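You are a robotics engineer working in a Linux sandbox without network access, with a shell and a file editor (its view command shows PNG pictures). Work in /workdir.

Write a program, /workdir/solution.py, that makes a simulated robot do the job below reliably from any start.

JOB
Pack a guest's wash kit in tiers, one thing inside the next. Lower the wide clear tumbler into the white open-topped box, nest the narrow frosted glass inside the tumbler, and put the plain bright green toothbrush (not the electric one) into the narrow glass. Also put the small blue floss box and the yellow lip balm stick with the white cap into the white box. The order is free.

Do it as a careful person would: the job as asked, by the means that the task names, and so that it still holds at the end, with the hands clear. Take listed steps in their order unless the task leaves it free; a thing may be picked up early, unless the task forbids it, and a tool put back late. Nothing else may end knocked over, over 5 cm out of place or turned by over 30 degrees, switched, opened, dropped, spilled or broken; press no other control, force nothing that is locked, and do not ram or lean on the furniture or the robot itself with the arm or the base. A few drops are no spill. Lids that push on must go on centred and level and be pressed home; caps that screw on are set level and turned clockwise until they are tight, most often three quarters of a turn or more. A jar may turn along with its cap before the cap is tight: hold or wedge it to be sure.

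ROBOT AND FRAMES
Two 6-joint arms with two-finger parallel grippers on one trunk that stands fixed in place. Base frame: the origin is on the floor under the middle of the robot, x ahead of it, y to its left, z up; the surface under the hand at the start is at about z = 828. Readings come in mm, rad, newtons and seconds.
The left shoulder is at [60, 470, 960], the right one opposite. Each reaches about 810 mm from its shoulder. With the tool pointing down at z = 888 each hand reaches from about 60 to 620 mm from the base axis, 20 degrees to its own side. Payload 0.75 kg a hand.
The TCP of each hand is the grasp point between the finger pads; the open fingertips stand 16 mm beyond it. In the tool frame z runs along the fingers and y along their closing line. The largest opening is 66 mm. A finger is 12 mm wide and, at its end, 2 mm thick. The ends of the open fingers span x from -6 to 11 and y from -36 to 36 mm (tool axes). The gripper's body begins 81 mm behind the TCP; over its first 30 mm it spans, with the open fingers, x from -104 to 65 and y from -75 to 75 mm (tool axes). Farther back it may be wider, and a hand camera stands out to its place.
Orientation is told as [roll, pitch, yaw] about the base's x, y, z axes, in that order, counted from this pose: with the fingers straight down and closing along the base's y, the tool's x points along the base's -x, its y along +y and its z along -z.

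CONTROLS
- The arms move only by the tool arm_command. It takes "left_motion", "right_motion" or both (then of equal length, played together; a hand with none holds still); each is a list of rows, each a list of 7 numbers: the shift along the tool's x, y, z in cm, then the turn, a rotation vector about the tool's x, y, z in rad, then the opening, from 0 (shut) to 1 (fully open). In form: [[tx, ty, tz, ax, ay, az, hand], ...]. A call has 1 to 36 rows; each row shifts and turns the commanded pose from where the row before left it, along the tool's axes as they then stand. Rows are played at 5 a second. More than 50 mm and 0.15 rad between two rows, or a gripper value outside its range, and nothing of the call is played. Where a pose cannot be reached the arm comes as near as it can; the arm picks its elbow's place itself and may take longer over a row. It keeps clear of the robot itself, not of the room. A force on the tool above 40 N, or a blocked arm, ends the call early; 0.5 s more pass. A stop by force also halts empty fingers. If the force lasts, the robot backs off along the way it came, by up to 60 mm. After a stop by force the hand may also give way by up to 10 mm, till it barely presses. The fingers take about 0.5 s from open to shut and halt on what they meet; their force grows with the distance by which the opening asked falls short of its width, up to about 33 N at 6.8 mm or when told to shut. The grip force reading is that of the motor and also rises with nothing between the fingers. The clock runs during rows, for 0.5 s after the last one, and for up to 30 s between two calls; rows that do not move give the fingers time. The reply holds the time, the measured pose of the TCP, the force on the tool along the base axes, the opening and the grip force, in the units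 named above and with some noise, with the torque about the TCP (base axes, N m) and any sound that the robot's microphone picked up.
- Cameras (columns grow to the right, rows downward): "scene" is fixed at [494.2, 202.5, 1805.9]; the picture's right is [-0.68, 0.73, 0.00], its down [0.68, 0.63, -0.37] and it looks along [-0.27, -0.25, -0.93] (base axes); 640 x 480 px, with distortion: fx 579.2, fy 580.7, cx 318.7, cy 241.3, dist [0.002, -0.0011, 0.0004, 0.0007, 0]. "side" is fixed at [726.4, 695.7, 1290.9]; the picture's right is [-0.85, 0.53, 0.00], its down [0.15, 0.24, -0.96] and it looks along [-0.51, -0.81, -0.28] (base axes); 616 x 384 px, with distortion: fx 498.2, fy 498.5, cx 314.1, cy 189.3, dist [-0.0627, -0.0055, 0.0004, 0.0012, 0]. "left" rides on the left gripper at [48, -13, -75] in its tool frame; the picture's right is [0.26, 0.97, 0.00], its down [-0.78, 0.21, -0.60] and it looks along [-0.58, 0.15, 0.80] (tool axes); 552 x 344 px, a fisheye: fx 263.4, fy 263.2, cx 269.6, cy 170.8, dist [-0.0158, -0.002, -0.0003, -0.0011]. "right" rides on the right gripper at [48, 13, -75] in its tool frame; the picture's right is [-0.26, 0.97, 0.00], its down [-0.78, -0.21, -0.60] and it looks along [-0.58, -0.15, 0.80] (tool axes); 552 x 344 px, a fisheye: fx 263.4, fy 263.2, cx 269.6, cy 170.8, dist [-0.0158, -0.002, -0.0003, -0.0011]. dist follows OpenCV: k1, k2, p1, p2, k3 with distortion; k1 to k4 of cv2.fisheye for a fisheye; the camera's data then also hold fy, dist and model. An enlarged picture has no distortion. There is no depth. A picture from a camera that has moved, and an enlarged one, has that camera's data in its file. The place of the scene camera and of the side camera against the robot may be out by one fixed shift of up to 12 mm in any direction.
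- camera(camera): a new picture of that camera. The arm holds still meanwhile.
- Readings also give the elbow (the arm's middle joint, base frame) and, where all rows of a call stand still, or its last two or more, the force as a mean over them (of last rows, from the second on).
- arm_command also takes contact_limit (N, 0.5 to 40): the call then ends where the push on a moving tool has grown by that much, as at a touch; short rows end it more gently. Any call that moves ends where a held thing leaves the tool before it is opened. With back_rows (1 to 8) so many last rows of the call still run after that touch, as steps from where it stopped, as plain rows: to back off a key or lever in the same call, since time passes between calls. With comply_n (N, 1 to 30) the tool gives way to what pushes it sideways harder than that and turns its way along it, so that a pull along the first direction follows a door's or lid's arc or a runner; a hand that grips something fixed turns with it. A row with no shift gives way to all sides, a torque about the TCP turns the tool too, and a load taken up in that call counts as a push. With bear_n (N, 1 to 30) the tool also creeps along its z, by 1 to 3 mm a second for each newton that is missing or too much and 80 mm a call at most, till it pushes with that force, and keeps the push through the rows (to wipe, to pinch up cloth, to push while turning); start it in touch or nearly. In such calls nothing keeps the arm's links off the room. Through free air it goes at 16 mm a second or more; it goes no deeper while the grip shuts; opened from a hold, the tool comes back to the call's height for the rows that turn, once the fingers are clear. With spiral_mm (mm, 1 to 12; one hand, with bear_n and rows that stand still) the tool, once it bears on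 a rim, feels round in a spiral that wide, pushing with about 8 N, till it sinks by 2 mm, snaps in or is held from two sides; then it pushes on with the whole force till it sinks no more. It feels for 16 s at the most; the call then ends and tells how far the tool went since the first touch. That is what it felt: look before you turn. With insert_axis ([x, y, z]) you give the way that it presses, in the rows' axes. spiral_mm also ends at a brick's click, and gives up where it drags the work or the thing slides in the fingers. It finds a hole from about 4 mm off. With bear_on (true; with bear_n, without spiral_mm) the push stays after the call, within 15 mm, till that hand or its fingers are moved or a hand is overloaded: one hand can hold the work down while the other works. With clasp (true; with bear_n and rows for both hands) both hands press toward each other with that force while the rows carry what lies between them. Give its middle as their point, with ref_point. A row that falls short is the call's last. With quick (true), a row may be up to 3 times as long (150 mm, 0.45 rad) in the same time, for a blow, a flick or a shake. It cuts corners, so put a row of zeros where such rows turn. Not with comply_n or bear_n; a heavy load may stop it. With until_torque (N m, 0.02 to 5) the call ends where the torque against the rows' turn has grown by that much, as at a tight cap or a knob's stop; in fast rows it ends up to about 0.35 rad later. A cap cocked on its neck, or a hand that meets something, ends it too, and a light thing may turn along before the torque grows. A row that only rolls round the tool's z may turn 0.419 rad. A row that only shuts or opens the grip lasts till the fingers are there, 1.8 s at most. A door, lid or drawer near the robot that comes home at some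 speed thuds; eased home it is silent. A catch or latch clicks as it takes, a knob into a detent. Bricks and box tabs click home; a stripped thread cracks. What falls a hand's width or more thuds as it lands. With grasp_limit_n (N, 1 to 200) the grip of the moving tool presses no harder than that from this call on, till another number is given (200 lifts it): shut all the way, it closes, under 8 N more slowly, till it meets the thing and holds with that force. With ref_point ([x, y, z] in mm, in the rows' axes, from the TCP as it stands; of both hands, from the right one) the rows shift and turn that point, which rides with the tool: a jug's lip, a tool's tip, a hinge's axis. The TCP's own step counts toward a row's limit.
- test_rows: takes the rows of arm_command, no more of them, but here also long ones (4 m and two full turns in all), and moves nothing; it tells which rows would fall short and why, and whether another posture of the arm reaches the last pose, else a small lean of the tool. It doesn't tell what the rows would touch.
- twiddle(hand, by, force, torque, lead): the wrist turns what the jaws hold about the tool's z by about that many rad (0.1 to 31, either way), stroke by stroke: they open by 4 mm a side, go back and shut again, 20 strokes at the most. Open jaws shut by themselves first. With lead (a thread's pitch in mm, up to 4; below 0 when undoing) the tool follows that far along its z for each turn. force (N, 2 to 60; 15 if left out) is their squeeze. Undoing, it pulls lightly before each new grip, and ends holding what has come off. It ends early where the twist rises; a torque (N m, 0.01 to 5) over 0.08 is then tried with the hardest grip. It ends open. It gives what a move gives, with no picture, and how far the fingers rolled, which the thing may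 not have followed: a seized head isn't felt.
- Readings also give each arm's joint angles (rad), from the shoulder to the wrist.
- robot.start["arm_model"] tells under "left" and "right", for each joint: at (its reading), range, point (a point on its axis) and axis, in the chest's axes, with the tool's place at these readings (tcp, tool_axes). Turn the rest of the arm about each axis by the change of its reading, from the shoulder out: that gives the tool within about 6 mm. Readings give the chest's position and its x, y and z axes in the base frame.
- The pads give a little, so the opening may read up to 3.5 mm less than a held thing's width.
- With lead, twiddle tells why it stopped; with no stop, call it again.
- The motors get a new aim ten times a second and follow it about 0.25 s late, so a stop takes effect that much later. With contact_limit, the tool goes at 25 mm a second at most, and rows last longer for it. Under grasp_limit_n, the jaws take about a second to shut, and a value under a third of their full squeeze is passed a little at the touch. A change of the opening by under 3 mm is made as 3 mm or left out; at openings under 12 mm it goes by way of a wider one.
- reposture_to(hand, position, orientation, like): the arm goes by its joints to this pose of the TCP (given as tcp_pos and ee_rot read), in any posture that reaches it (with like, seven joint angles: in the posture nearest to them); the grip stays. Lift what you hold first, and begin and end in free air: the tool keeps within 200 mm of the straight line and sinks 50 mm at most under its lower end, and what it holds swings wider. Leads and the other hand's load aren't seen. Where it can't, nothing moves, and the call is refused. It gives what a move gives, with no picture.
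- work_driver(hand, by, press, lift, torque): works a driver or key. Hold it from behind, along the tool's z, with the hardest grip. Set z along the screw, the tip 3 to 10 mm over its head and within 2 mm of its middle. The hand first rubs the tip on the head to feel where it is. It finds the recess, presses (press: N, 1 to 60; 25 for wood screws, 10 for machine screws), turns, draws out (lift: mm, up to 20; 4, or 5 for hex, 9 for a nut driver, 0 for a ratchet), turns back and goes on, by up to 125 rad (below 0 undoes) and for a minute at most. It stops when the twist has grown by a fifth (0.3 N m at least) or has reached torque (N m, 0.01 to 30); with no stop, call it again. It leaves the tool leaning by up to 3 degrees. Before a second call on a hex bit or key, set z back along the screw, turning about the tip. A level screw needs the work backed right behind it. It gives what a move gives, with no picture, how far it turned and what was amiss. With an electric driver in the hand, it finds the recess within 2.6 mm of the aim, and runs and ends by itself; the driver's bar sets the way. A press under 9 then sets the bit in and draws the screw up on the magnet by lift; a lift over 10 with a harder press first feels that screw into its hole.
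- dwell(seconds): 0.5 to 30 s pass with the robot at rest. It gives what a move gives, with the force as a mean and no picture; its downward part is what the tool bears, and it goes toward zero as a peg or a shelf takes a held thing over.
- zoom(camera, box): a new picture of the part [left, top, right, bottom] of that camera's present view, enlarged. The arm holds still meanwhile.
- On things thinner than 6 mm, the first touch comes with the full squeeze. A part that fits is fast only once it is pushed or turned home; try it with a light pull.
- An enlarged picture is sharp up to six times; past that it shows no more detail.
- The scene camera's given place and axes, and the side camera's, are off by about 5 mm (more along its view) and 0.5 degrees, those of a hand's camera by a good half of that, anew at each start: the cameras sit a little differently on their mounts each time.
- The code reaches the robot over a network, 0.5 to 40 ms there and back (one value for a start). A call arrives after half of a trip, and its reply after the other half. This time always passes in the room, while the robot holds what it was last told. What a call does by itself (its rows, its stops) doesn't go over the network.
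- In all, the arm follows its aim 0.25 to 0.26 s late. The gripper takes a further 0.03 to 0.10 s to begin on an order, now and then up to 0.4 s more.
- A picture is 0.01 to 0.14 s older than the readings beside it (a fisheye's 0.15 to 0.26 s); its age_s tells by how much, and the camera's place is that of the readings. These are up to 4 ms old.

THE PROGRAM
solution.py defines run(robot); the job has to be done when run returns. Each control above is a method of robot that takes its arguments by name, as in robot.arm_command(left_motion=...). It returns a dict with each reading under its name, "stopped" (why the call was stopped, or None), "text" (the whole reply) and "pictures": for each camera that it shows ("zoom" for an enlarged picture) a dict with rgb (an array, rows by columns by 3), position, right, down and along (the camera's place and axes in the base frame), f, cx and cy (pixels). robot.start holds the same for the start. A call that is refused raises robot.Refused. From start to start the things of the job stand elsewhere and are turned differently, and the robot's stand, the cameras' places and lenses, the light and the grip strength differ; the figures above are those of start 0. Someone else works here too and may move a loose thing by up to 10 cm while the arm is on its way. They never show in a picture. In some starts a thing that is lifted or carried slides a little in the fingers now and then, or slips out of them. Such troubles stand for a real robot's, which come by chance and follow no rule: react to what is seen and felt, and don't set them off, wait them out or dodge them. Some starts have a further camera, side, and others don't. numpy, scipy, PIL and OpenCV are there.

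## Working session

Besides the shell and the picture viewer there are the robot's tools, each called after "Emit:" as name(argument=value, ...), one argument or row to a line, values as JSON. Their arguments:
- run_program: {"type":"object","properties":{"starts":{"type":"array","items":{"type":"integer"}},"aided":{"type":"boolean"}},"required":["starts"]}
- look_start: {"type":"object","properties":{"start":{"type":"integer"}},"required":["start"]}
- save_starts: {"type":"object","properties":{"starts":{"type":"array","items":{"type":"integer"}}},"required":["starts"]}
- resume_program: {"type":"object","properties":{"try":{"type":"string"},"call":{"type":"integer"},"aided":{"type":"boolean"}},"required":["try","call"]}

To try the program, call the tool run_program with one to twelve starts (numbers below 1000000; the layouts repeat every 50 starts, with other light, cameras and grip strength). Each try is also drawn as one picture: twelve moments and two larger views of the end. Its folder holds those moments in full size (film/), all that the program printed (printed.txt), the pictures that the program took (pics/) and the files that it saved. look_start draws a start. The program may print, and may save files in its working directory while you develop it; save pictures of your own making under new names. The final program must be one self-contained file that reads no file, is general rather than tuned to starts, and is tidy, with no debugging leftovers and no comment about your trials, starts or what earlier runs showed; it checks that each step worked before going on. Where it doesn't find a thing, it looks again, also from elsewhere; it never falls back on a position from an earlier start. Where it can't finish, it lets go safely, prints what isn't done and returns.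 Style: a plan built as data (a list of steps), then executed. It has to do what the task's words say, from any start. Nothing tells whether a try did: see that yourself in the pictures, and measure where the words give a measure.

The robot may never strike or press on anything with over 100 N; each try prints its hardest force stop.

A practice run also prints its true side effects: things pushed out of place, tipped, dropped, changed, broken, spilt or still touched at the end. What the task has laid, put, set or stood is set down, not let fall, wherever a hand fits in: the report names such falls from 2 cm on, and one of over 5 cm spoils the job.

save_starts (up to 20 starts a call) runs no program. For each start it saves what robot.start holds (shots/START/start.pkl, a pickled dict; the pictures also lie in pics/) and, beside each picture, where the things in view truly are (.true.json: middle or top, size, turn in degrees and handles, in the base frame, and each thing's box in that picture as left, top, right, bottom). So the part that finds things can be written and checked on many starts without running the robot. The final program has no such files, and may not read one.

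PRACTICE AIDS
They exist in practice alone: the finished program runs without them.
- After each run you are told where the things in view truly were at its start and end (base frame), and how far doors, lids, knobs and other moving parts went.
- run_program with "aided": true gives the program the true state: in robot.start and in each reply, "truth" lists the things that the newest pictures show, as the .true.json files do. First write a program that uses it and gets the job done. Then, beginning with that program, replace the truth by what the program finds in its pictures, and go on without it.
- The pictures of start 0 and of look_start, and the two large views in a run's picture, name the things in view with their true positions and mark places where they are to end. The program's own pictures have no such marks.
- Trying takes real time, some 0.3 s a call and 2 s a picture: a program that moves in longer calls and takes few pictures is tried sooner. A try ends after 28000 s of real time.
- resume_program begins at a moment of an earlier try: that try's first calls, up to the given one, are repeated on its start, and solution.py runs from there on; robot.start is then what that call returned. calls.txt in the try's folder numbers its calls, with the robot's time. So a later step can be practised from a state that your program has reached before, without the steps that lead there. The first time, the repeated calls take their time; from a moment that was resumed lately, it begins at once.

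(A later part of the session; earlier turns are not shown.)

```bash
cd /workdir && cat src/p1_geometry.py src/p2_things.py src/p3_vision.py
```

```text
"""Pack a wash kit: floss, lip balm and tumbler into the box, glass into the tumbler, brush into the glass.

Things are found by fitting their outlines to the pictures. The same fits calibrate the scene camera and
both arms. Grips and paths are chosen against a model of the hand. Lengths are in mm, angles in rad.
"""
import contextlib
import functools
import itertools
from dataclasses import dataclass, replace

import cv2
import numpy as np
from scipy.spatial.transform import Rotation

X, Y, Z = range(3)
DEG = np.pi / 180
COUNTER = 828.0
HANDS = ("left", "right")


class Trouble(Exception):
    """A step did not work as planned."""


class Overload(Trouble):
    """An arm was stopped by the force on it."""


# ---------------------------------------------------------------- poses (4 x 4, may be stacked)

def shift(x=0.0, y=0.0, z=0.0):
    x, y, z = np.broadcast_arrays(x, y, z)
    T = np.zeros(x.shape + (4, 4)) + np.eye(4)
    T[..., 0, 3], T[..., 1, 3], T[..., 2, 3] = x, y, z
    return T


def spin(axis, angle):
    angle = np.asarray(angle, float)
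    T = np.zeros(angle.shape + (4, 4)) + np.eye(4)
    i, j = (axis + 1) % 3, (axis + 2) % 3
    T[..., i, i] = T[..., j, j] = np.cos(angle)
    T[..., j, i], T[..., i, j] = np.sin(angle), -np.sin(angle)
    return T


def nudge(step):
    """The pose for a shift and a rotation vector."""
    step = np.asarray(step, float)
    T = shift(step[..., 0], step[..., 1], step[..., 2])
    T[..., :3, :3] = Rotation.from_rotvec(step[..., 3:].reshape(-1, 3)).as_matrix().reshape(T.shape[:-2] + (3, 3))
    return T


def step_of(T):
    """The shift and the rotation vector of a pose."""
    turn = Rotation.from_matrix(T[..., :3, :3].reshape(-1, 3, 3)).as_rotvec().reshape(T.shape[:-2] + (3,))
    return np.concatenate([T[..., :3, 3], turn], -1)


def extent(steps):
    """The size of shifts and turns, with a turn counted as the way of a point 300 mm out."""
    return np.maximum(np.linalg.norm(steps[..., :3], axis=-1), 300 * np.linalg.norm(steps[..., 3:], axis=-1))


def invert(T):
    out = np.zeros_like(T)
    out[..., :3, :3] = np.swapaxes(T[..., :3, :3], -1, -2)
    out[..., :3, 3] = -np.einsum("...ij,...j->...i", out[..., :3, :3], T[..., :3, 3])
    out[..., 3, 3] = 1
    return out


def apply(T, points):
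    return points @ np.swapaxes(T[..., :3, :3], -1, -2) + T[..., None, :3, 3]


def flat(place):
    """The pose for (x, y, yaw)."""
    place = np.asarray(place, float)
    return shift(place[..., 0], place[..., 1]) @ spin(Z, place[..., 2])


def place_of(T):
    return np.stack([T[..., 0, 3], T[..., 1, 3], np.arctan2(T[..., 1, 0], T[..., 0, 0])], -1)


def blend(A, B, share):
    """Poses on the straight way from A to B."""
    return A @ nudge(np.multiply.outer(share, step_of(invert(A) @ B)))


def pointing(yaw, lean=0.0):
    """The tool pointing down, turned by yaw, with its fingers leant toward where the hand camera looks."""
    return spin(Z, yaw) @ spin(Y, np.pi - np.asarray(lean, float))


def unit(v):
    return v / (np.linalg.norm(v, axis=-1, keepdims=True) + 1e-12)


def wrap(angle):
    return (angle + np.pi) % (2 * np.pi) - np.pi


def combos(*axes):
    """All combinations of the values, as one array for each axis."""
    return [a.ravel() for a in np.meshgrid(*[np.asarray(a, float) for a in axes], indexing="ij")]


class Kinematics:
    """Joints: azimuth, upper arm from the vertical, elbow bend, forearm roll, wrist pitch, wrist roll."""

    LOW = np.array([-2.0, -0.9, 0.38, -1.7, 0.3, -2.85])
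    HIGH = np.array([2.0, 1.33, 2.4, 1.7, 2.08, 2.85])
    EASY_BEND, LEAST_BEND = 1.05, 0.78    # the straighter the elbow, the greater a force the joints' friction reads as

    def __init__(self, model, chest):
        points = np.array(model["point"])
        self.shoulder = points[1] + chest
        self.upper = np.linalg.norm(points[3] - points[1])
        self.fore = np.linalg.norm(points[5] - points[3])
        self.hand = np.linalg.norm(model["tcp"] - points[5])

    def forward(self, q):
        az, up, bend, twist, pitch, roll = np.moveaxis(q, -1, 0)
        return (shift(*self.shoulder) @ spin(Z, az) @ spin(Y, up) @ shift(z=self.upper) @ spin(Y, bend)
                @ shift(z=self.fore) @ spin(Z, twist) @ spin(Y, pitch) @ spin(Z, roll) @ shift(z=self.hand))

    def inverse(self, T, least_bend=0.0):
        d = T[..., :3, 3] - self.hand * T[..., :3, 2] - self.shoulder
        az = np.arctan2(d[..., 1], d[..., 0])
        cosine = ((d ** 2).sum(-1) - self.upper ** 2 - self.fore ** 2) / (2 * self.upper * self.fore)
        bend = np.arccos(np.clip(cosine, -1, np.cos(least_bend)))
        up = (np.arctan2(np.hypot(d[..., 0], d[..., 1]), d[..., 2])
              - np.arctan2(self.fore * np.sin(bend), self.upper + self.fore * np.cos(bend)))
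        M = spin(Y, -up - bend) @ spin(Z, -az) @ T
        return np.stack([az, up, bend, np.arctan2(M[..., 1, 2], M[..., 0, 2]), np.arccos(np.clip(M[..., 2, 2], -1, 1)),
                         np.arctan2(M[..., 2, 1], -M[..., 2, 0])], -1)

    def slack(self, q):
        """How far the joints are from their working limits; below 0 the pose is out of reach."""
        return np.minimum(q - self.LOW, self.HIGH - q).min(-1)

    def lever(self, q):
        """How far the wrist stands out from the shoulder and from the elbow, in metres."""
        fore = self.fore * np.sin(q[..., 1] + q[..., 2])
        return (self.upper * np.sin(q[..., 1]) + fore) / 1000, fore / 1000


# ---------------------------------------------------------------- the things and their outlines

WHITE, BLUE, GREEN, YELLOW, BLACK, LIP, FROST, DARK_RING, PALE_RING = range(9)
FINGERTIP, WIDEST = 15.3, 66.0


def strokes(point, tangent, out, cue, limit=-1.0, rounding=0.0):
    """Outline samples. Each shows where the silhouette's normal lies within `limit` (a cosine) of `out`."""
    rows = np.ones((len(point), 13))
    rows[:, 0:3], rows[:, 3:6], rows[:, 6:9] = point, unit(np.array(tangent, float)), unit(np.array(out, float))
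    rows[:, 9:12] = limit, rounding, cue
    return rows


def faint(*parts):
    """Samples that help a fit but often do not show."""
    rows = np.vstack(parts)
    rows[:, 12] = 0.5
    return rows


def spaced(a, b, step):
    count = max(1, int(round(np.linalg.norm(np.subtract(b, a)) / step)))
    return np.add(a, np.multiply.outer((np.arange(count) + 0.5) / count, np.subtract(b, a)))


def circle(radius, step):
    angle = spaced(0, 2 * np.pi, step / radius)
    return np.stack([np.cos(angle), np.sin(angle), 0 * angle], 1)


def ring(radius, z, cue, step, facing=0):
    """A circle that always shows, or the edge of a cylinder's end that faces up (1) or down (-1)."""
    out = circle(radius, step)
    return strokes(out * radius + [0, 0, z], np.cross([0, 0, 1], out), out + [0, 0, facing], cue, 0.707 if facing else -1)


def flanks(radii, heights, cue, step):
    axis = spaced([0, 0, heights[0]], [0, 0, heights[1]], step)
    rows = np.vstack([strokes(axis, [0, 0, 1], [side, 0.01 * side, 0], cue) for side in (-1, 1)])
    rows[:, 10] = np.interp(rows[:, Z], heights, radii)
    return rows


def cuboid(half_x, half_y, low, high):
    return np.stack(np.meshgrid([-half_x, half_x], [-half_y, half_y], [low, high], indexing="ij"), -1)


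def block(corners, cue, step, rounding=0.0):
    """The edges of a solid with 2 x 2 x 2 corners."""
    middle, rows = corners.mean((0, 1, 2)), []
    for axis, i, j in itertools.product(range(3), (0, 1), (0, 1)):
        c = np.moveaxis(corners, axis, 0)
        a, b = c[:, i, j]
        normals = [unit(np.cross(b - a, other - a)) for other in (c[0, 1 - i, j], c[0, i, 1 - j])]
        first, second = [n * np.sign(n @ (a - middle)) for n in normals]
        rows.append(strokes(spaced(a, b, step), b - a, first + second, cue, first @ unit(first + second), rounding))
    return np.vstack(rows)


def box_outline():
    c = cuboid(71.0, 46.0, 0.0, 125.0)[:, :, 1].reshape(4, 3)[[0, 1, 3, 2, 0]]
    lip = [strokes(spaced(a, b, 12), b - a, -(a + b) * [1, 1, 0], LIP) for a, b in zip(c, c[1:])]
    return np.vstack([block(cuboid(72.5, 47.5, 2.5, 122.5), WHITE, 8, 2.5), faint(*lip)])


def brush_outline():
    head = block(cuboid(10.5, 4.0, 158.0, 184.0) + [6.0, 0, 0], GREEN, 5)
    return np.vstack([flanks((5.1, 3.85), (2, 154), GREEN, 8), ring(5, 0, GREEN, 4, -1),
                      head[(head[:, Z] > 159) | (head[:, X] > 6)]])


def glass_outline():
    return np.vstack([ring(24.8, 105, FROST, 3.5, 1), ring(23.4, 105, PALE_RING, 3.5, -1),
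                      faint(ring(19.2, 6, FROST, 7), flanks((21.0, 24.0), (10, 100), FROST, 10))])


def balm_outline():
    return np.vstack([ring(8.6, 65.7, WHITE, 2.5, 1), flanks((9, 9), (41, 64), WHITE, 4), ring(9, 40, WHITE, 3, -1),
                      flanks((8.9, 8.9), (2, 34), YELLOW, 7), ring(8.5, 0, YELLOW, 5, -1)])


def finger_outline(opening):
    rows = []
    for side in (-1, 1):
        corners = np.array([[[(x + back * dx, side * (opening / 2 + y + back * dy), FINGERTIP - back) for back in (0, 36)]
                             for y, dy in ((-0.08, 0.093), (1.63, 0.434))] for x, dx in ((-1.4, -0.347), (8.4, 0.199))])
        edges = block(corners, BLACK, 1.5)
        rows.append(edges[edges[:, Z] > FINGERTIP - 30])
    return np.vstack(rows)


@dataclass(frozen=True)
class Kind:
    """A thing in its own frame: the origin is in the middle of its foot and z runs up it."""
    title: str
    half: tuple          # half its length and width
    height: float
    outline: np.ndarray
    rests: tuple         # (pose on a surface, period of its yaw, colour at its middle or None) for each way it may rest
    grain: float         # how finely it is searched for
    wall: float = 0.0
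    floor: float = 0.0
    taper: float = 0.0   # how much narrower its foot is, on each side

    @property
    def round(self):
        return self.half[0] == self.half[1]

    @property
    def middle(self):
        return shift(z=self.height / 2)

    @property
    def radius(self):
        return float(np.linalg.norm([*self.half, self.height / 2]))


def lying(height, thickness, roll=0.0):
    return shift(-height / 2, 0, thickness / 2) @ spin(Y, np.pi / 2) @ spin(Z, roll)


UPRIGHT = np.eye(4)
KINDS = {
    "box": Kind("white box", (75, 50), 125, box_outline(), ((UPRIGHT, np.pi, None),), 12, wall=4, floor=4),
    "tumbler": Kind("tumbler", (40, 40), 92, ring(38.5, 91.5, DARK_RING, 4), ((UPRIGHT, 0, None),), 3,
                    wall=3, floor=12, taper=3),
    "glass": Kind("narrow glass", (25, 25), 105, glass_outline(), ((UPRIGHT, 0, None),), 2.5, wall=3, floor=8, taper=3),
    "floss": Kind("floss box", (22.5, 9), 50, block(cuboid(21.6, 8.1, 0.8, 49.2), BLUE, 4, 0.8),
                  ((UPRIGHT, np.pi, BLUE), (lying(50, 18, np.pi / 2), np.pi, BLUE), (lying(50, 45), np.pi, BLUE)), 4),
    "balm": Kind("lip balm", (9, 9), 66, balm_outline(), ((UPRIGHT, 0, None), (lying(66, 17.5), 2 * np.pi, YELLOW)), 3.5),
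    "brush": Kind("toothbrush", (5, 5), 184, brush_outline(),
                  tuple((lying(184, 10, roll), 2 * np.pi, GREEN) for roll in (np.pi / 2, -np.pi / 2)), 4),
}
BOX_INSIDE = np.array([71.0, 46.0])
HOLDERS = {"tumbler": "box", "floss": "box", "balm": "box", "glass": "tumbler", "brush": "glass"}
SMALL = ("floss", "balm")


# ---------------------------------------------------------------- pictures

def lookup(image, u, v):
    count, width = u.size, 1024
    padded = [np.resize(np.asarray(a, np.float32).ravel(), (count // width + 1, width)) for a in (u, v)]
    values = cv2.remap(image, *padded, cv2.INTER_LINEAR, borderMode=cv2.BORDER_REPLICATE)
    return values.reshape((-1,) + image.shape[2:])[:count].reshape(u.shape + image.shape[2:])


@dataclass
class Trace:
    """The outline samples that face the camera, for one or many poses of a thing."""
    owner: np.ndarray    # the pose that each belongs to
    point: np.ndarray    # in the thing's frame
    normal: np.ndarray
    cue: np.ndarray
    trust: np.ndarray
    grain: np.ndarray    # mm for one step across the outline
    pixel: np.ndarray
    across: np.ndarray   # pixels for one such step
    clear: np.ndarray    # in the picture and not hidden


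class View:
    """One picture, its lens, and how much each pixel looks like each cue."""

    def __init__(self, camera, picture):
        self.camera, self.lens = camera, picture
        left, _, right = np.linalg.svd(np.array([picture["right"], picture["down"], picture["along"]], float).T)
        self.read = shift(*picture["position"])
        self.read[:3, :3] = left @ right
        self.rgb = cv2.GaussianBlur(np.asarray(picture["rgb"], np.float32), (0, 0), 0.7)
        self.height, self.width = self.rgb.shape[:2]
        r, g, b = np.moveaxis(self.rgb, 2, 0)
        top = self.rgb.max(2)
        warmth = (r - b) / (r + b + 12)
        hue = (g - b) / np.maximum(r - b, 8)
        shade = np.log(top + 15)
        colours = [np.minimum((0.27 - np.abs(warmth)) / 0.15, (top - 70) / 40) - np.abs(2 * g - r - b) / (top + 12),
                   (b - g - 2) / (b + 15) / 0.2, (g - np.maximum(r, b)) / (g + 15) / 0.2,
                   np.minimum((hue - 0.55) / 0.15, (warmth - 0.2) / 0.15), (60 - top) / 25]
        self.cues = np.vstack([np.clip(c, 0, 1) for c in colours] + [shade / 0.12, -warmth / 0.04, -shade / 0.3, -warmth / 0.05])
        self.black = cv2.morphologyEx(((top < 40) & (b < r + 12)).astype(np.float32), cv2.MORPH_OPEN, np.ones((7, 7)))
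        self.wood = ((warmth > 0.14) & (hue > 0.22) & (hue < 0.62) & (top > 45)).astype(np.float32)

    def project(self, points):
        """Pixels of points in the camera's frame."""
        x, y, z = np.moveaxis(points, -1, 0)
        k = self.lens.get("dist")
        if self.lens.get("model") == "fisheye":
            r = np.hypot(x, y) + 1e-6
            angle = np.arctan2(r, z)
            a = np.minimum(angle * angle, 2.5)
            scale = angle * (1 + a * (k[0] + a * (k[1] + a * (k[2] + a * k[3])))) / r
            x, y = x * scale, y * scale
        else:
            x, y = x / np.maximum(z, 1), y / np.maximum(z, 1)
            if k is not None:
                a = np.minimum(x * x + y * y, 1.0)
                scale = 1 + a * (k[0] + a * (k[1] + a * k[4]))
                x, y = (x * scale + 2 * k[2] * x * y + k[3] * (a + 2 * x * x),
                        y * scale + 2 * k[3] * x * y + k[2] * (a + 2 * y * y))
        return np.stack([self.lens["cx"] + self.lens["f"] * x, self.lens["cy"] + self.lens.get("fy", self.lens["f"]) * y], -1)

    def shows(self, pixel, border=3):
        return ((pixel > border) & (pixel < np.array([self.width, self.height]) - 1 - border)).all(-1)

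    def cue_at(self, cue, pixel):
        return lookup(self.cues, pixel[..., 0], np.clip(pixel[..., 1], 0, self.height - 1) + cue * self.height)

    def trace(self, outline, poses, box=None):
        """Outline of a thing at these poses in the camera's frame; `box` is the pose of a box that may hide it."""
        outline, poses = outline.astype(np.float32), poses.astype(np.float32)
        eyes = invert(poses)[:, :3, 3]
        point, tangent, out = outline[:, 0:3], outline[:, 3:6], outline[:, 6:9]
        lever = np.cross(out, tangent)
        facing = (lever * point).sum(1) - eyes @ lever.T
        along = (tangent * point).sum(1) - eyes @ tangent.T
        aside = (point ** 2).sum(1) - 2 * eyes @ point.T + (eyes ** 2).sum(1)[:, None] - along ** 2
        owner, i = np.nonzero(np.abs(facing) > outline[:, 9] * np.sqrt(np.maximum(aside, 0)))
        ray = point[i] - eyes[owner]
        normal = unit(np.cross(tangent[i], ray)) * np.sign(facing[owner, i])[:, None]
        point, cue = point[i] + normal * outline[i, 10:11], outline[i, 11].astype(int)
        grain = np.maximum(0.7, np.linalg.norm(ray, axis=1) / np.float32(self.lens["f"]))
        turn = poses[owner, :3, :3]
        seen = np.einsum("nij,nj->ni", turn, point) + poses[owner, :3, 3]
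        pixel = self.project(seen)
        across = self.project(seen + np.einsum("nij,nj->ni", turn, normal) * grain[:, None]) - pixel
        clear = self.shows(pixel) & ((lookup(self.black, *(pixel - 1.5 * across).T) < 0.1) | (cue == BLACK))
        if box is not None:
            clear &= ~behind_walls(invert(box), seen)
        return Trace(owner, point, normal, cue, outline[i, 12], grain, pixel, across, clear)

    def match(self, outline, poses, slack, box=None):
        """The share of the outline that the picture bears out at each pose, to within `slack` steps."""
        shares = []
        for part in np.array_split(poses, len(poses) * len(outline) // 200000 + 1):
            t = self.trace(outline, part, box)
            outer, inner, middle, beyond, outside = (self.cue_at(t.cue, t.pixel + t.across * (slack * s))
                                                     for s in (-1, -0.4, 0, 0.4, 1))
            core = np.maximum(inner, middle)
            contrast = np.where(t.cue >= DARK_RING, np.maximum(core, beyond) - np.maximum(outer, outside),
                                np.maximum(core, outer) - outside)
            votes = np.where(t.clear, np.clip(contrast, 0, 1), 0.15)
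            shares.append(np.bincount(t.owner, votes * t.trust, len(part)) / (np.bincount(t.owner, t.trust, len(part)) + 1))
        return np.concatenate(shares)

    def edges(self, t, reach):
        """How many steps outward of each traced sample its edge lies, and whether one was found."""
        steps = np.arange(-reach - 3, reach + 3.1, 0.5)
        pixels = t.pixel[:, None] + t.across[:, None] * steps[:, None]
        cue, rgb = self.cue_at(t.cue[:, None], pixels), lookup(self.rgb, pixels[..., 0], pixels[..., 1])
        ridge = (cue[:, 4:-8] + cue[:, 5:-7] + cue[:, 6:-6] + cue[:, 7:-5] + cue[:, 8:-4]) / 5
        ridge = ridge - np.maximum(cue[:, :-12], cue[:, 12:])
        step = np.clip(np.maximum(cue[:, 2:-10], cue[:, 4:-8]) - cue[:, 10:-2], 0, 1)
        slope = np.linalg.norm(rgb[:, 7:-5] - rgb[:, 5:-7], axis=2)
        is_ring = t.cue[:, None] >= DARK_RING
        strength = np.where(is_ring, ridge, step)
        response = np.where(is_ring, ridge, slope * (step > 0.3))
        rows, best = np.arange(len(cue)), response.argmax(1)
        peak = np.clip(best, 1, response.shape[1] - 2)
        before, at, after = (np.where(is_ring, ridge, slope)[rows, peak + k] for k in (-1, 0, 1))
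        offset = steps[6:-6][peak] + np.clip(0.25 * (before - after) / np.minimum(before - 2 * at + after, -1e-6), -0.3, 0.3)
        return offset, t.clear & (best == peak) & (strength[rows, peak] > 0.3)


def behind_walls(to_box, points):
    """Which of these points, given in a camera's frame, the box's walls hide from it."""
    eye, ray = to_box[:3, 3], points @ to_box[:3, :3].T
    hidden = np.zeros(len(points), bool)
    for axis, side in itertools.product((X, Y), (-1, 1)):
        share = (side * (BOX_INSIDE[axis] + 2) - eye[axis]) / (ray[:, axis] + 1e-9)
        hit = eye + share[:, None] * ray
        hidden |= ((share > 0) & (share < 1) & (np.abs(hit[:, 1 - axis]) < BOX_INSIDE[1 - axis] + 5)
                   & (hit[:, Z] < KINDS["box"].height + 3) & (hit[:, Z] > -3))
    share = -eye[Z] / (ray[:, Z] + 1e-9)
    return hidden | (share > 0) & (share < 0.99) & (np.abs(eye + share[:, None] * ray)[:, :2] < BOX_INSIDE + 5).all(1)


def scan(view, eye, kind, low, high, level, box=None):
    """Likely poses of a thing that rests at this level between two corners, as (share matched, pose), best first."""
    to_camera, found = invert(eye), []
    spots = np.stack(combos(*[np.arange(a, b + 0.1, kind.grain) for a, b in zip(low, high)], [level]), 1)
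    for rest, period, colour in kind.rests:
        pixel = view.project(apply(to_camera, spots + (rest @ kind.middle)[:3, 3]))
        keep = view.shows(pixel, -20) if colour is None else view.shows(pixel) & (view.cue_at(colour, pixel) > 0.5)
        if not keep.any():
            continue
        turn = kind.grain / kind.radius * 1.3
        yaws = spaced(0, period, turn)
        index, yaw = combos(np.flatnonzero(keep), yaws)
        places = np.column_stack([spots[index.astype(int), :2], yaw])
        grain = max(0.7, np.linalg.norm(spots[keep].mean(0) - eye[:3, 3]) / view.lens["f"])

        def shares(at, slack, outline):
            return view.match(outline, to_camera @ shift(z=level) @ flat(at) @ rest, max(2.5, slack / grain), box)

        coarse = shares(places, kind.grain, kind.outline[::3])
        for _ in range(4):
            if coarse.max() < 0.2:
                break
            place = places[coarse.argmax()]
            coarse[np.linalg.norm(places[:, :2] - place[:2], axis=1) < 4 * kind.grain] = 0
            for scale in (1, 0.4):
                steps = np.linspace(-scale, scale, 5)
                near = place + np.stack(combos(steps * kind.grain, steps * kind.grain, steps * turn if period else [0]), 1)
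                fine = shares(near, kind.grain * scale / 2, kind.outline)
                place = near[fine > fine.max() - 0.02].mean(0)
            found.append((fine.max(), shift(z=level) @ flat(place) @ rest))
    return sorted(found, key=lambda item: -item[0])
```

```bash
cd /workdir && cat src/p4_belief.py src/p5_room.py
```

```text
# ---------------------------------------------------------------- where everything truly is

def reading(reply, hand):
    T = shift(*reply[hand + "_tcp_pos"])
    T[:3, :3] = Rotation.from_euler("xyz", reply[hand + "_ee_rot"]).as_matrix()
    return T @ spin(Y, np.pi)


def spread(mm, degrees):
    return np.concatenate([np.broadcast_to(mm, 3), np.broadcast_to(degrees, 3) * DEG])


@dataclass
class Anchor:
    """A thing lies at pivot @ (its error) @ rest, in the frame of the hand or thing that bears it, or of the base."""
    bearer: str
    pivot: np.ndarray
    rest: np.ndarray


@dataclass
class Sighting:
    clear: float     # share of the outline that is not hidden
    support: float   # share of that which the picture bears out
    count: int
    bare: float      # share of the outline that has not even a glass before it

    @property
    def seen(self):
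        return self.clear > 0.25 and self.support > 0.55 and self.count >= 14

    @property
    def missing(self):
        return self.bare > 0.4 and self.support < 0.35


class Belief:
    """One Gaussian over the errors of the cameras, the arms' readings and the things' poses."""

    def __init__(self, start):
        keys = (["scene", "shake"] + [(hand, part) for hand in HANDS for part in ("joints", "base", "mount")]
                + list(KINDS) + [(name, "warp") for name in KINDS])
        self.slot = {key: slice(6 * i, 6 * i + 6) for i, key in enumerate(keys)}
        self.mean, self.cov = np.zeros(6 * len(keys)), np.zeros((6 * len(keys),) * 2)
        self.anchors, self.last, self.opening, self.read, self.mount = {}, {}, {}, {}, {}
        self.random = np.random.default_rng(0)
        self.arms = {hand: Kinematics(start["arm_model"][hand], np.array(start["chest position"])) for hand in HANDS}
        self.note(start)
        self.reset("scene", spread((7, 7, 10), 0.5))
        for hand in HANDS:
            self.reset((hand, "joints"), np.array([1.0, 0.8, 0.8, 2.8, 2.2, 3.2]) * DEG)
            self.reset((hand, "base"), spread(5, 0.4))
            self.reset((hand, "mount"), spread(3.5, 0.3))

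    def note(self, reply):
        for hand in HANDS:
            self.read[hand], self.opening[hand] = reading(reply, hand), reply[hand + "_gripper_width"]

    def reset(self, key, sigma):
        part = self.slot[key]
        self.mean[part] = self.cov[part] = self.cov[:, part] = 0
        self.loosen(key, sigma)

    def loosen(self, key, sigma):
        self.cov[self.slot[key], self.slot[key]] += np.diag(np.square(sigma))

    def tool(self, hand, read=None, x=None):
        """The true pose of a hand that reads so."""
        x, arm = self.mean if x is None else x, self.arms[hand]
        joints = arm.inverse(self.read[hand] if read is None else read) + x[..., self.slot[hand, "joints"]]
        return self.base(hand, x) @ arm.forward(joints)

    def base(self, hand, x):
        shoulder = self.arms[hand].shoulder
        return shift(*shoulder) @ nudge(x[..., self.slot[hand, "base"]]) @ shift(*-shoulder)

    def joints(self, hand, pose, least_bend=0.0):
        """What the joints read when the hand is truly at this pose."""
        return (self.arms[hand].inverse(invert(self.base(hand, self.mean)) @ pose, least_bend)
                - self.mean[self.slot[hand, "joints"]])

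    def eye(self, view, x=None):
        x = self.mean if x is None else x
        if view.camera == "scene":
            T = view.read @ nudge(x[..., self.slot["scene"]])
        else:
            mount = self.mount[view.camera]
            T = self.tool(view.camera, view.read @ invert(mount), x) @ mount @ nudge(x[..., self.slot[view.camera, "mount"]])
        return T @ nudge(x[..., self.slot["shake"]])

    def pose(self, name, x=None):
        x, anchor = self.mean if x is None else x, self.anchors[name]
        return self.frame(anchor.bearer, x) @ anchor.pivot @ nudge(x[..., self.slot[name]]) @ anchor.rest

    def frame(self, bearer, x=None):
        return self.tool(bearer, x=x) if bearer in HANDS else self.pose(bearer, x) if bearer else UPRIGHT

    def put(self, name, pose, sigma, bearer=None):
        """Note a thing at this pose; its error turns about the TCP if a hand bears it, else about its middle."""
        pose = invert(self.frame(bearer)) @ pose
        pivot = UPRIGHT if bearer in HANDS else shift(*(pose @ KINDS[name].middle)[:3, 3])
        self.anchors[name] = Anchor(bearer, pivot, invert(pivot) @ pose)
        self.reset(name, sigma)

    def forget(self, name):
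        self.last[name] = self.pose(name)
        del self.anchors[name]

    def lost(self):
        return [name for name in KINDS if name not in self.anchors]

    def known(self, name):
        """Whether it is known where a thing and whatever bears it are."""
        bearer = self.anchors[name].bearer if name in self.anchors else name
        return bearer != name and (bearer not in KINDS or self.known(bearer))

    def things(self):
        return {name: self.pose(name) for name in KINDS if self.known(name)}

    def borne_by(self, bearer):
        return [name for name in KINDS if name in self.anchors and self.anchors[name].bearer == bearer]

    def take(self, camera, picture):
        """Make a view of a new picture."""
        view = View(camera, picture)
        self.reset("shake", spread(0.01, 0.005) if camera == "scene" else spread(0.5, 0.12))
        if camera != "scene":
            self.mount.setdefault(camera, invert(self.read[camera]) @ view.read)
            self.read[camera] = view.read @ invert(self.mount[camera])
        return view

    def walls(self, view, name):
        """The box's pose in the camera's frame, where it may hide this thing."""
        if name in HOLDERS and self.known("box"):
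            return invert(self.eye(view)) @ self.pose("box")
        return None

    def screen(self, view, name):
        """A mask of the pixels where other things may stand before this one."""
        eye, things = self.eye(view), self.things()
        away = {other: np.linalg.norm((pose @ KINDS[other].middle - eye)[:3, 3]) for other, pose in things.items()}
        return silhouettes(view, eye, [(other, things[other]) for other in things if away[other] < away.get(name, 0)])

    def relative(self, view, names, x):
        to_camera = invert(self.eye(view, x))
        return [to_camera @ (self.tool(view.camera, x=x) if name == "fingers" else
                             self.pose(name, x) @ nudge(x[..., self.slot[name, "warp"]])) for name in names]

    def linearise(self, view, names, root, z):
        """Each thing's pose before the camera, and how it moves with the whitened errors z."""
        x = self.mean + root @ z + 1e-3 * np.vstack([np.zeros(len(root)), root.T])
        return [(T[0], step_of(invert(T[0]) @ T[1:]).T / 1e-3) for T in self.relative(view, names, x)]

    def hunt(self, view, names, outlines, root):
        """Search the errors that move the outlines most, for the best coarse match."""
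        z = np.zeros(root.shape[1])
        parts = self.linearise(view, names, root, z)
        traces = [view.trace(outline, T[None]) for outline, (T, _) in zip(outlines, parts)]
        moves = np.vstack([(leverage(t) @ H)[view.shows(t.pixel, -40)] for t, (_, H) in zip(traces, parts)] + [z])
        _, sizes, ways = np.linalg.svd(moves / np.sqrt(len(moves)), full_matrices=False)
        if sizes[0] < 1.0:
            return z
        ways = ways[:7][sizes[:7] > 0.25]
        centre, cov, slack = np.zeros(len(ways)), np.eye(len(ways)) * 1.5, min(8.0, sizes[0])
        walls = [self.walls(view, name) for name in names]
        for _ in range(2 + int(np.log2(sizes[0]))):
            tries = self.random.multivariate_normal(centre, cov, 1200)
            score = -0.5 * (tries ** 2).sum(1)
            for outline, (T, H), t, box in zip(outlines, parts, traces, walls):
                weight = np.clip(0.7 * t.clear.sum(), 30, 80)
                score += weight * view.match(outline[::2], T @ nudge(tries @ ways @ H.T), max(2.5, slack), box)
            best = tries[np.argsort(-score)[:30]]
            centre, cov, slack = best[:6].mean(0), np.atleast_2d(np.cov(best.T)) * 1.3, slack * 0.65
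        return centre @ ways

    def fit(self, view, names, hunt=True):
        """Fit these things' outlines to a view and learn from those that it bears out."""
        if not names:
            return {}
        outlines = [finger_outline(self.opening[view.camera]) if name == "fingers" else KINDS[name].outline for name in names]
        for name in set(names) & set(KINDS):
            self.reset((name, "warp"), spread(0.35, 0.15))
        values, vectors = np.linalg.eigh(self.cov)
        root = (vectors * np.sqrt(np.abs(values)))[:, values > 1e-11]
        root = np.hstack([np.zeros((len(root), len(names))), root])    # each outline may also look swollen or shrunk
        z = self.hunt(view, names, outlines, root) if hunt else np.zeros(root.shape[1])
        walls, screens, sightings = [self.walls(view, name) for name in names], [self.screen(view, name) for name in names], {}
        for stage, reach in enumerate((4, 3, 2, 2, 2)):
            rows, offsets = [], []
            for i, (name, (T, H)) in enumerate(zip(names, self.linearise(view, names, root, z))):
                t = view.trace(outlines[i], T[None], walls[i])
                offset, found = view.edges(t, reach)
                main = t.trust == 1
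                count = int((found & main & (np.abs(offset) < 1.2)).sum())
                clear = (t.clear & main).sum()
                bare = (t.clear & main & (lookup(screens[i], *t.pixel.T) < 0.5)).sum()
                sightings[name] = Sighting(clear / max(main.sum(), 1), count / max(clear, 1), count, bare / max(main.sum(), 1))
                found &= stage < 4 or sightings[name].seen
                slopes = leverage(t) @ H
                slopes[:, i] = 0.4
                rows.append((slopes * t.trust[:, None])[found])
                offsets.append(((offset - 0.4 * z[i]) * t.trust)[found])
            J, offset, change = np.vstack(rows), np.concatenate(offsets), np.zeros(len(z))
            for _ in range(4):
                weight = 1 / (1 + ((offset - J @ change) / (0.3 * reach)) ** 2) / 0.8 ** 2
                information = np.eye(len(z)) + J.T @ (J * weight[:, None])
                change = np.linalg.solve(information, J.T @ (weight * offset) - z)
            z = z + change
        if z @ z > 45:
            return {name: replace(sighting, support=0.0) for name, sighting in sightings.items()}
        self.mean = self.mean + root @ z
        self.cov = root @ np.linalg.solve(information, root.T)
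        return sightings


def leverage(t):
    """Steps across the outline for each small shift and turn of the thing."""
    return np.hstack([t.normal, np.cross(t.point, t.normal)]) / t.grain[:, None]


# ---------------------------------------------------------------- clearances

def beyond(*excesses):
    """The distance from a corner of a solid, given how far a point lies outside each of its faces."""
    worst = functools.reduce(np.maximum, excesses)
    return np.where(worst > 0, np.sqrt(sum(np.maximum(e, 0) ** 2 for e in excesses)), worst)


class Body:
    """A thing as points along its edges and as a distance function."""

    def __init__(self, kind):
        self.kind, h = kind, kind.height
        if kind.round:
            r = kind.half[0]
            levels = [(r, h), (r - kind.wall, h), (r - kind.taper, 0)] + [(r, z) for z in np.arange(8, h, 8) if not kind.wall]
            points = [circle(radius, 6) * radius + [0, 0, z] for radius, z in levels]
        else:
            points = [block(cuboid(*kind.half, 0, h), 0, 7)[:, :3], cuboid(*kind.half, 0, h).reshape(-1, 3)]
            inner = block(cuboid(*np.subtract(kind.half, kind.wall), 0, h), 0, 6)[:, :3]
            points.append(inner[inner[:, Z] == h])
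        self.points = np.vstack(points).astype(np.float32)
        self.centre, self.radius = np.array([0, 0, h / 2]), kind.radius
        self.sunk = np.full(len(self.points), 10.0 if kind.round else 30.0)

    def distance(self, points):
        x, y, z = np.moveaxis(points, -1, 0)
        k = self.kind
        if k.round:
            side = np.sqrt(x * x + y * y) - k.half[0] + k.taper * np.clip(1 - z / k.height, 0, 1)
        else:
            side = beyond(np.abs(x) - k.half[0], np.abs(y) - k.half[1])
        outside = beyond(side, np.maximum(z - k.height, -z))
        if not k.wall:
            return outside
        inside = np.minimum(beyond(-side - k.wall, z - k.height), z - k.floor)
        return np.where((side < -k.wall) & (z > 0), inside, outside)


class HandBody:
    """The same for a hand. Its parts are given by x, y and how far they lie behind the fingertips."""

    BACK = (0, 40, 58, 64, 72, 76, 89)
    X_LOW = (-2, -15.5, -24, -27, -27, -19, -19)
    X_HIGH = (8.5, 17, 24.5, 27, 27, 19, 19)
    THICK = (1.6, 19, 25.5, 25.5, 25.5, 25.5, 25.5)
    PARTS = ((-19, 19, 75, 89, 114), (-33, 33, 50, 110, 116), (41, 65, 21, 85, 135), (-117, -63, 25, 113, 156),
             (-63, 41, 25, 116, 156), (-35, 35, 35, 156, 250))

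    def __init__(self, opening):
        self.half_opening = opening / 2
        back = np.array([0, 7, 14, 22, 30, 40, 50, 58, 64, 72, 80])
        points = [np.stack([np.interp(back, self.BACK, xs), side * (opening / 2 + ys), FINGERTIP - back], 1)
                  for xs in (self.X_LOW, self.X_HIGH) for side in (-1, 1)
                  for ys in (0.09 * back, np.interp(back, self.BACK, self.THICK))]
        for x0, x1, y, s0, s1 in self.PARTS:
            corners = cuboid((x1 - x0) / 2, y, FINGERTIP - s0, FINGERTIP - s1) + [(x0 + x1) / 2, 0, 0]
            points += [corners.reshape(-1, 3), block(corners, 0, 45)[:, :3]]
        self.points = np.vstack(points).astype(np.float32)
        self.centre, self.radius = np.array([-15, 0, -105]), 140
        self.sunk = np.where(self.points[:, Z] > 0, 8.0, 0.0)    # the fingertips may come close to the counter

    def distance(self, points):
        x, y, back = points[..., X], np.abs(points[..., Y]), FINGERTIP - points[..., Z]
        low, high, thick = (np.interp(back, self.BACK, v).astype(np.float32) for v in (self.X_LOW, self.X_HIGH, self.THICK))
        out = y - self.half_opening
        gap = beyond(0.94 * np.maximum(low - x, x - high), np.maximum(0.09 * back - out, 0.92 * (out - thick)),
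                     np.maximum(-back, back - 89))
        for x0, x1, half, s0, s1 in self.PARTS:
            gap = np.minimum(gap, beyond(np.maximum(x0 - x, x - x1), y - half, np.maximum(s0 - back, back - s1)))
        return gap


BODIES = {name: Body(kind) for name, kind in KINDS.items()}
hand_body = functools.lru_cache(None)(HandBody)


def silhouettes(view, eye, things):
    """A mask of the pixels that these (name, pose) things cover."""
    mask = np.zeros_like(view.wood)
    for name, pose in things:
        points = apply(invert(eye) @ pose, BODIES[name].points)
        if points[:, Z].max() > 0:
            hull = cv2.convexHull(np.round(view.project(points[points[:, Z] > 0]).clip(-5000, 5000)).astype(np.int32))
            cv2.fillConvexPoly(mask, hull, 1.0)
            cv2.polylines(mask, [hull], True, 1.0, 5)
    return mask


class Counter:
    """Where the counter has been seen bare. Anything else behind its front edge counts as clutter.

    Clutter is taken to be TALL, or LOW where a camera has seen bare counter through the air at that height.
    """

    CORNER, CELL, SHAPE, LOW, TALL = np.array([150.0, -600.0]), 5.0, (150, 260), 70.0, 112.0

    def __init__(self):
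        index = np.stack(np.meshgrid(*map(np.arange, self.SHAPE), indexing="ij"), -1)
        self.cells = np.stack([np.dstack([self.CORNER + self.CELL * index, np.full(self.SHAPE, COUNTER + z)]) for z in (0, self.LOW)])
        self.wood, self.other, self.covered = np.zeros((3, 2) + self.SHAPE)
        self.room = self.apart = self.apart_above = np.zeros(self.SHAPE, np.float32)
        self.front = self.CORNER[X]

    def add(self, view, eye, things):
        """Let a view vote on each cell that neither the robot nor one of these things hides."""
        hidden = silhouettes(view, eye, things.items())
        points = apply(invert(eye), self.cells)
        pixel = view.project(points)
        steepness = (eye[Z, 3] - self.cells[..., Z]) / np.linalg.norm(points, axis=-1)
        wood, black, hidden = (lookup(image, pixel[..., 0], pixel[..., 1]) for image in (view.wood, view.black, hidden))
        weight = view.shows(pixel) * np.clip(steepness - 0.55, 0, 1)
        self.covered += weight * hidden
        weight = weight * (hidden < 0.5) * (black < 0.5)
        self.wood += weight * wood
        self.other += weight * (1 - wood)
        bare = smoothed(self.wood[0] + 0.02 * self.covered[0] > 0.6 * self.other[0])
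        wide = bare.sum(0) > 25
        front = int(np.median(bare.argmax(0)[wide])) if wide.any() else 0
        bare[:front] = 0
        self.front, self.room = self.CORNER[X] + self.CELL * front, self.depth(bare)
        bare[:front + 4] = 1
        self.apart, self.apart_above = self.depth(bare), self.depth(bare | smoothed(bare | (self.wood[1] > 0.04), 7))

    def depth(self, mask):
        return self.CELL * (cv2.distanceTransform(mask, cv2.DIST_L2, 5) - 0.5)

    def at(self, table, points):
        index = (points[..., :2] - self.CORNER) / self.CELL
        return lookup(table, index[..., 1], index[..., 0])

    def gap(self, points, sunk):
        above = points[..., Z] - COUNTER
        over_low = np.minimum(self.at(self.apart_above, points), above - self.LOW)
        return np.minimum(above + sunk, np.maximum.reduce([self.at(self.apart, points), over_low, above - self.TALL]))


def smoothed(mask, size=3):
    square = np.ones((size, size))
    return cv2.morphologyEx(cv2.morphologyEx(mask.astype(np.uint8), cv2.MORPH_CLOSE, square), cv2.MORPH_OPEN, square)


def clearance(body, poses, things, counter=None):
    """The least gap between a body at each pose and the (name, pose) things and the counter, up to 40."""
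    shape, poses = poses.shape[:-2], poses.reshape(-1, 4, 4)
    gaps, centres = np.full(len(poses), 40.0), poses[:, :3, :3] @ body.centre + poses[:, :3, 3]
    for name, pose in things:
        other = BODIES[name]
        near = np.flatnonzero(other.distance(apply(invert(pose), centres)) < body.radius + 40)
        for part in np.array_split(near, len(near) // 150 + 1):
            relative = (invert(pose) @ poses[part]).astype(np.float32)
            gaps[part] = np.minimum.reduce([gaps[part], other.distance(apply(relative, body.points)).min(-1),
                                            body.distance(apply(invert(relative), other.points)).min(-1)])
    if counter is not None and len(poses):
        gaps = np.minimum(gaps, counter.gap(apply(poses, body.points), body.sunk).min(-1))
    return gaps.reshape(shape)
```

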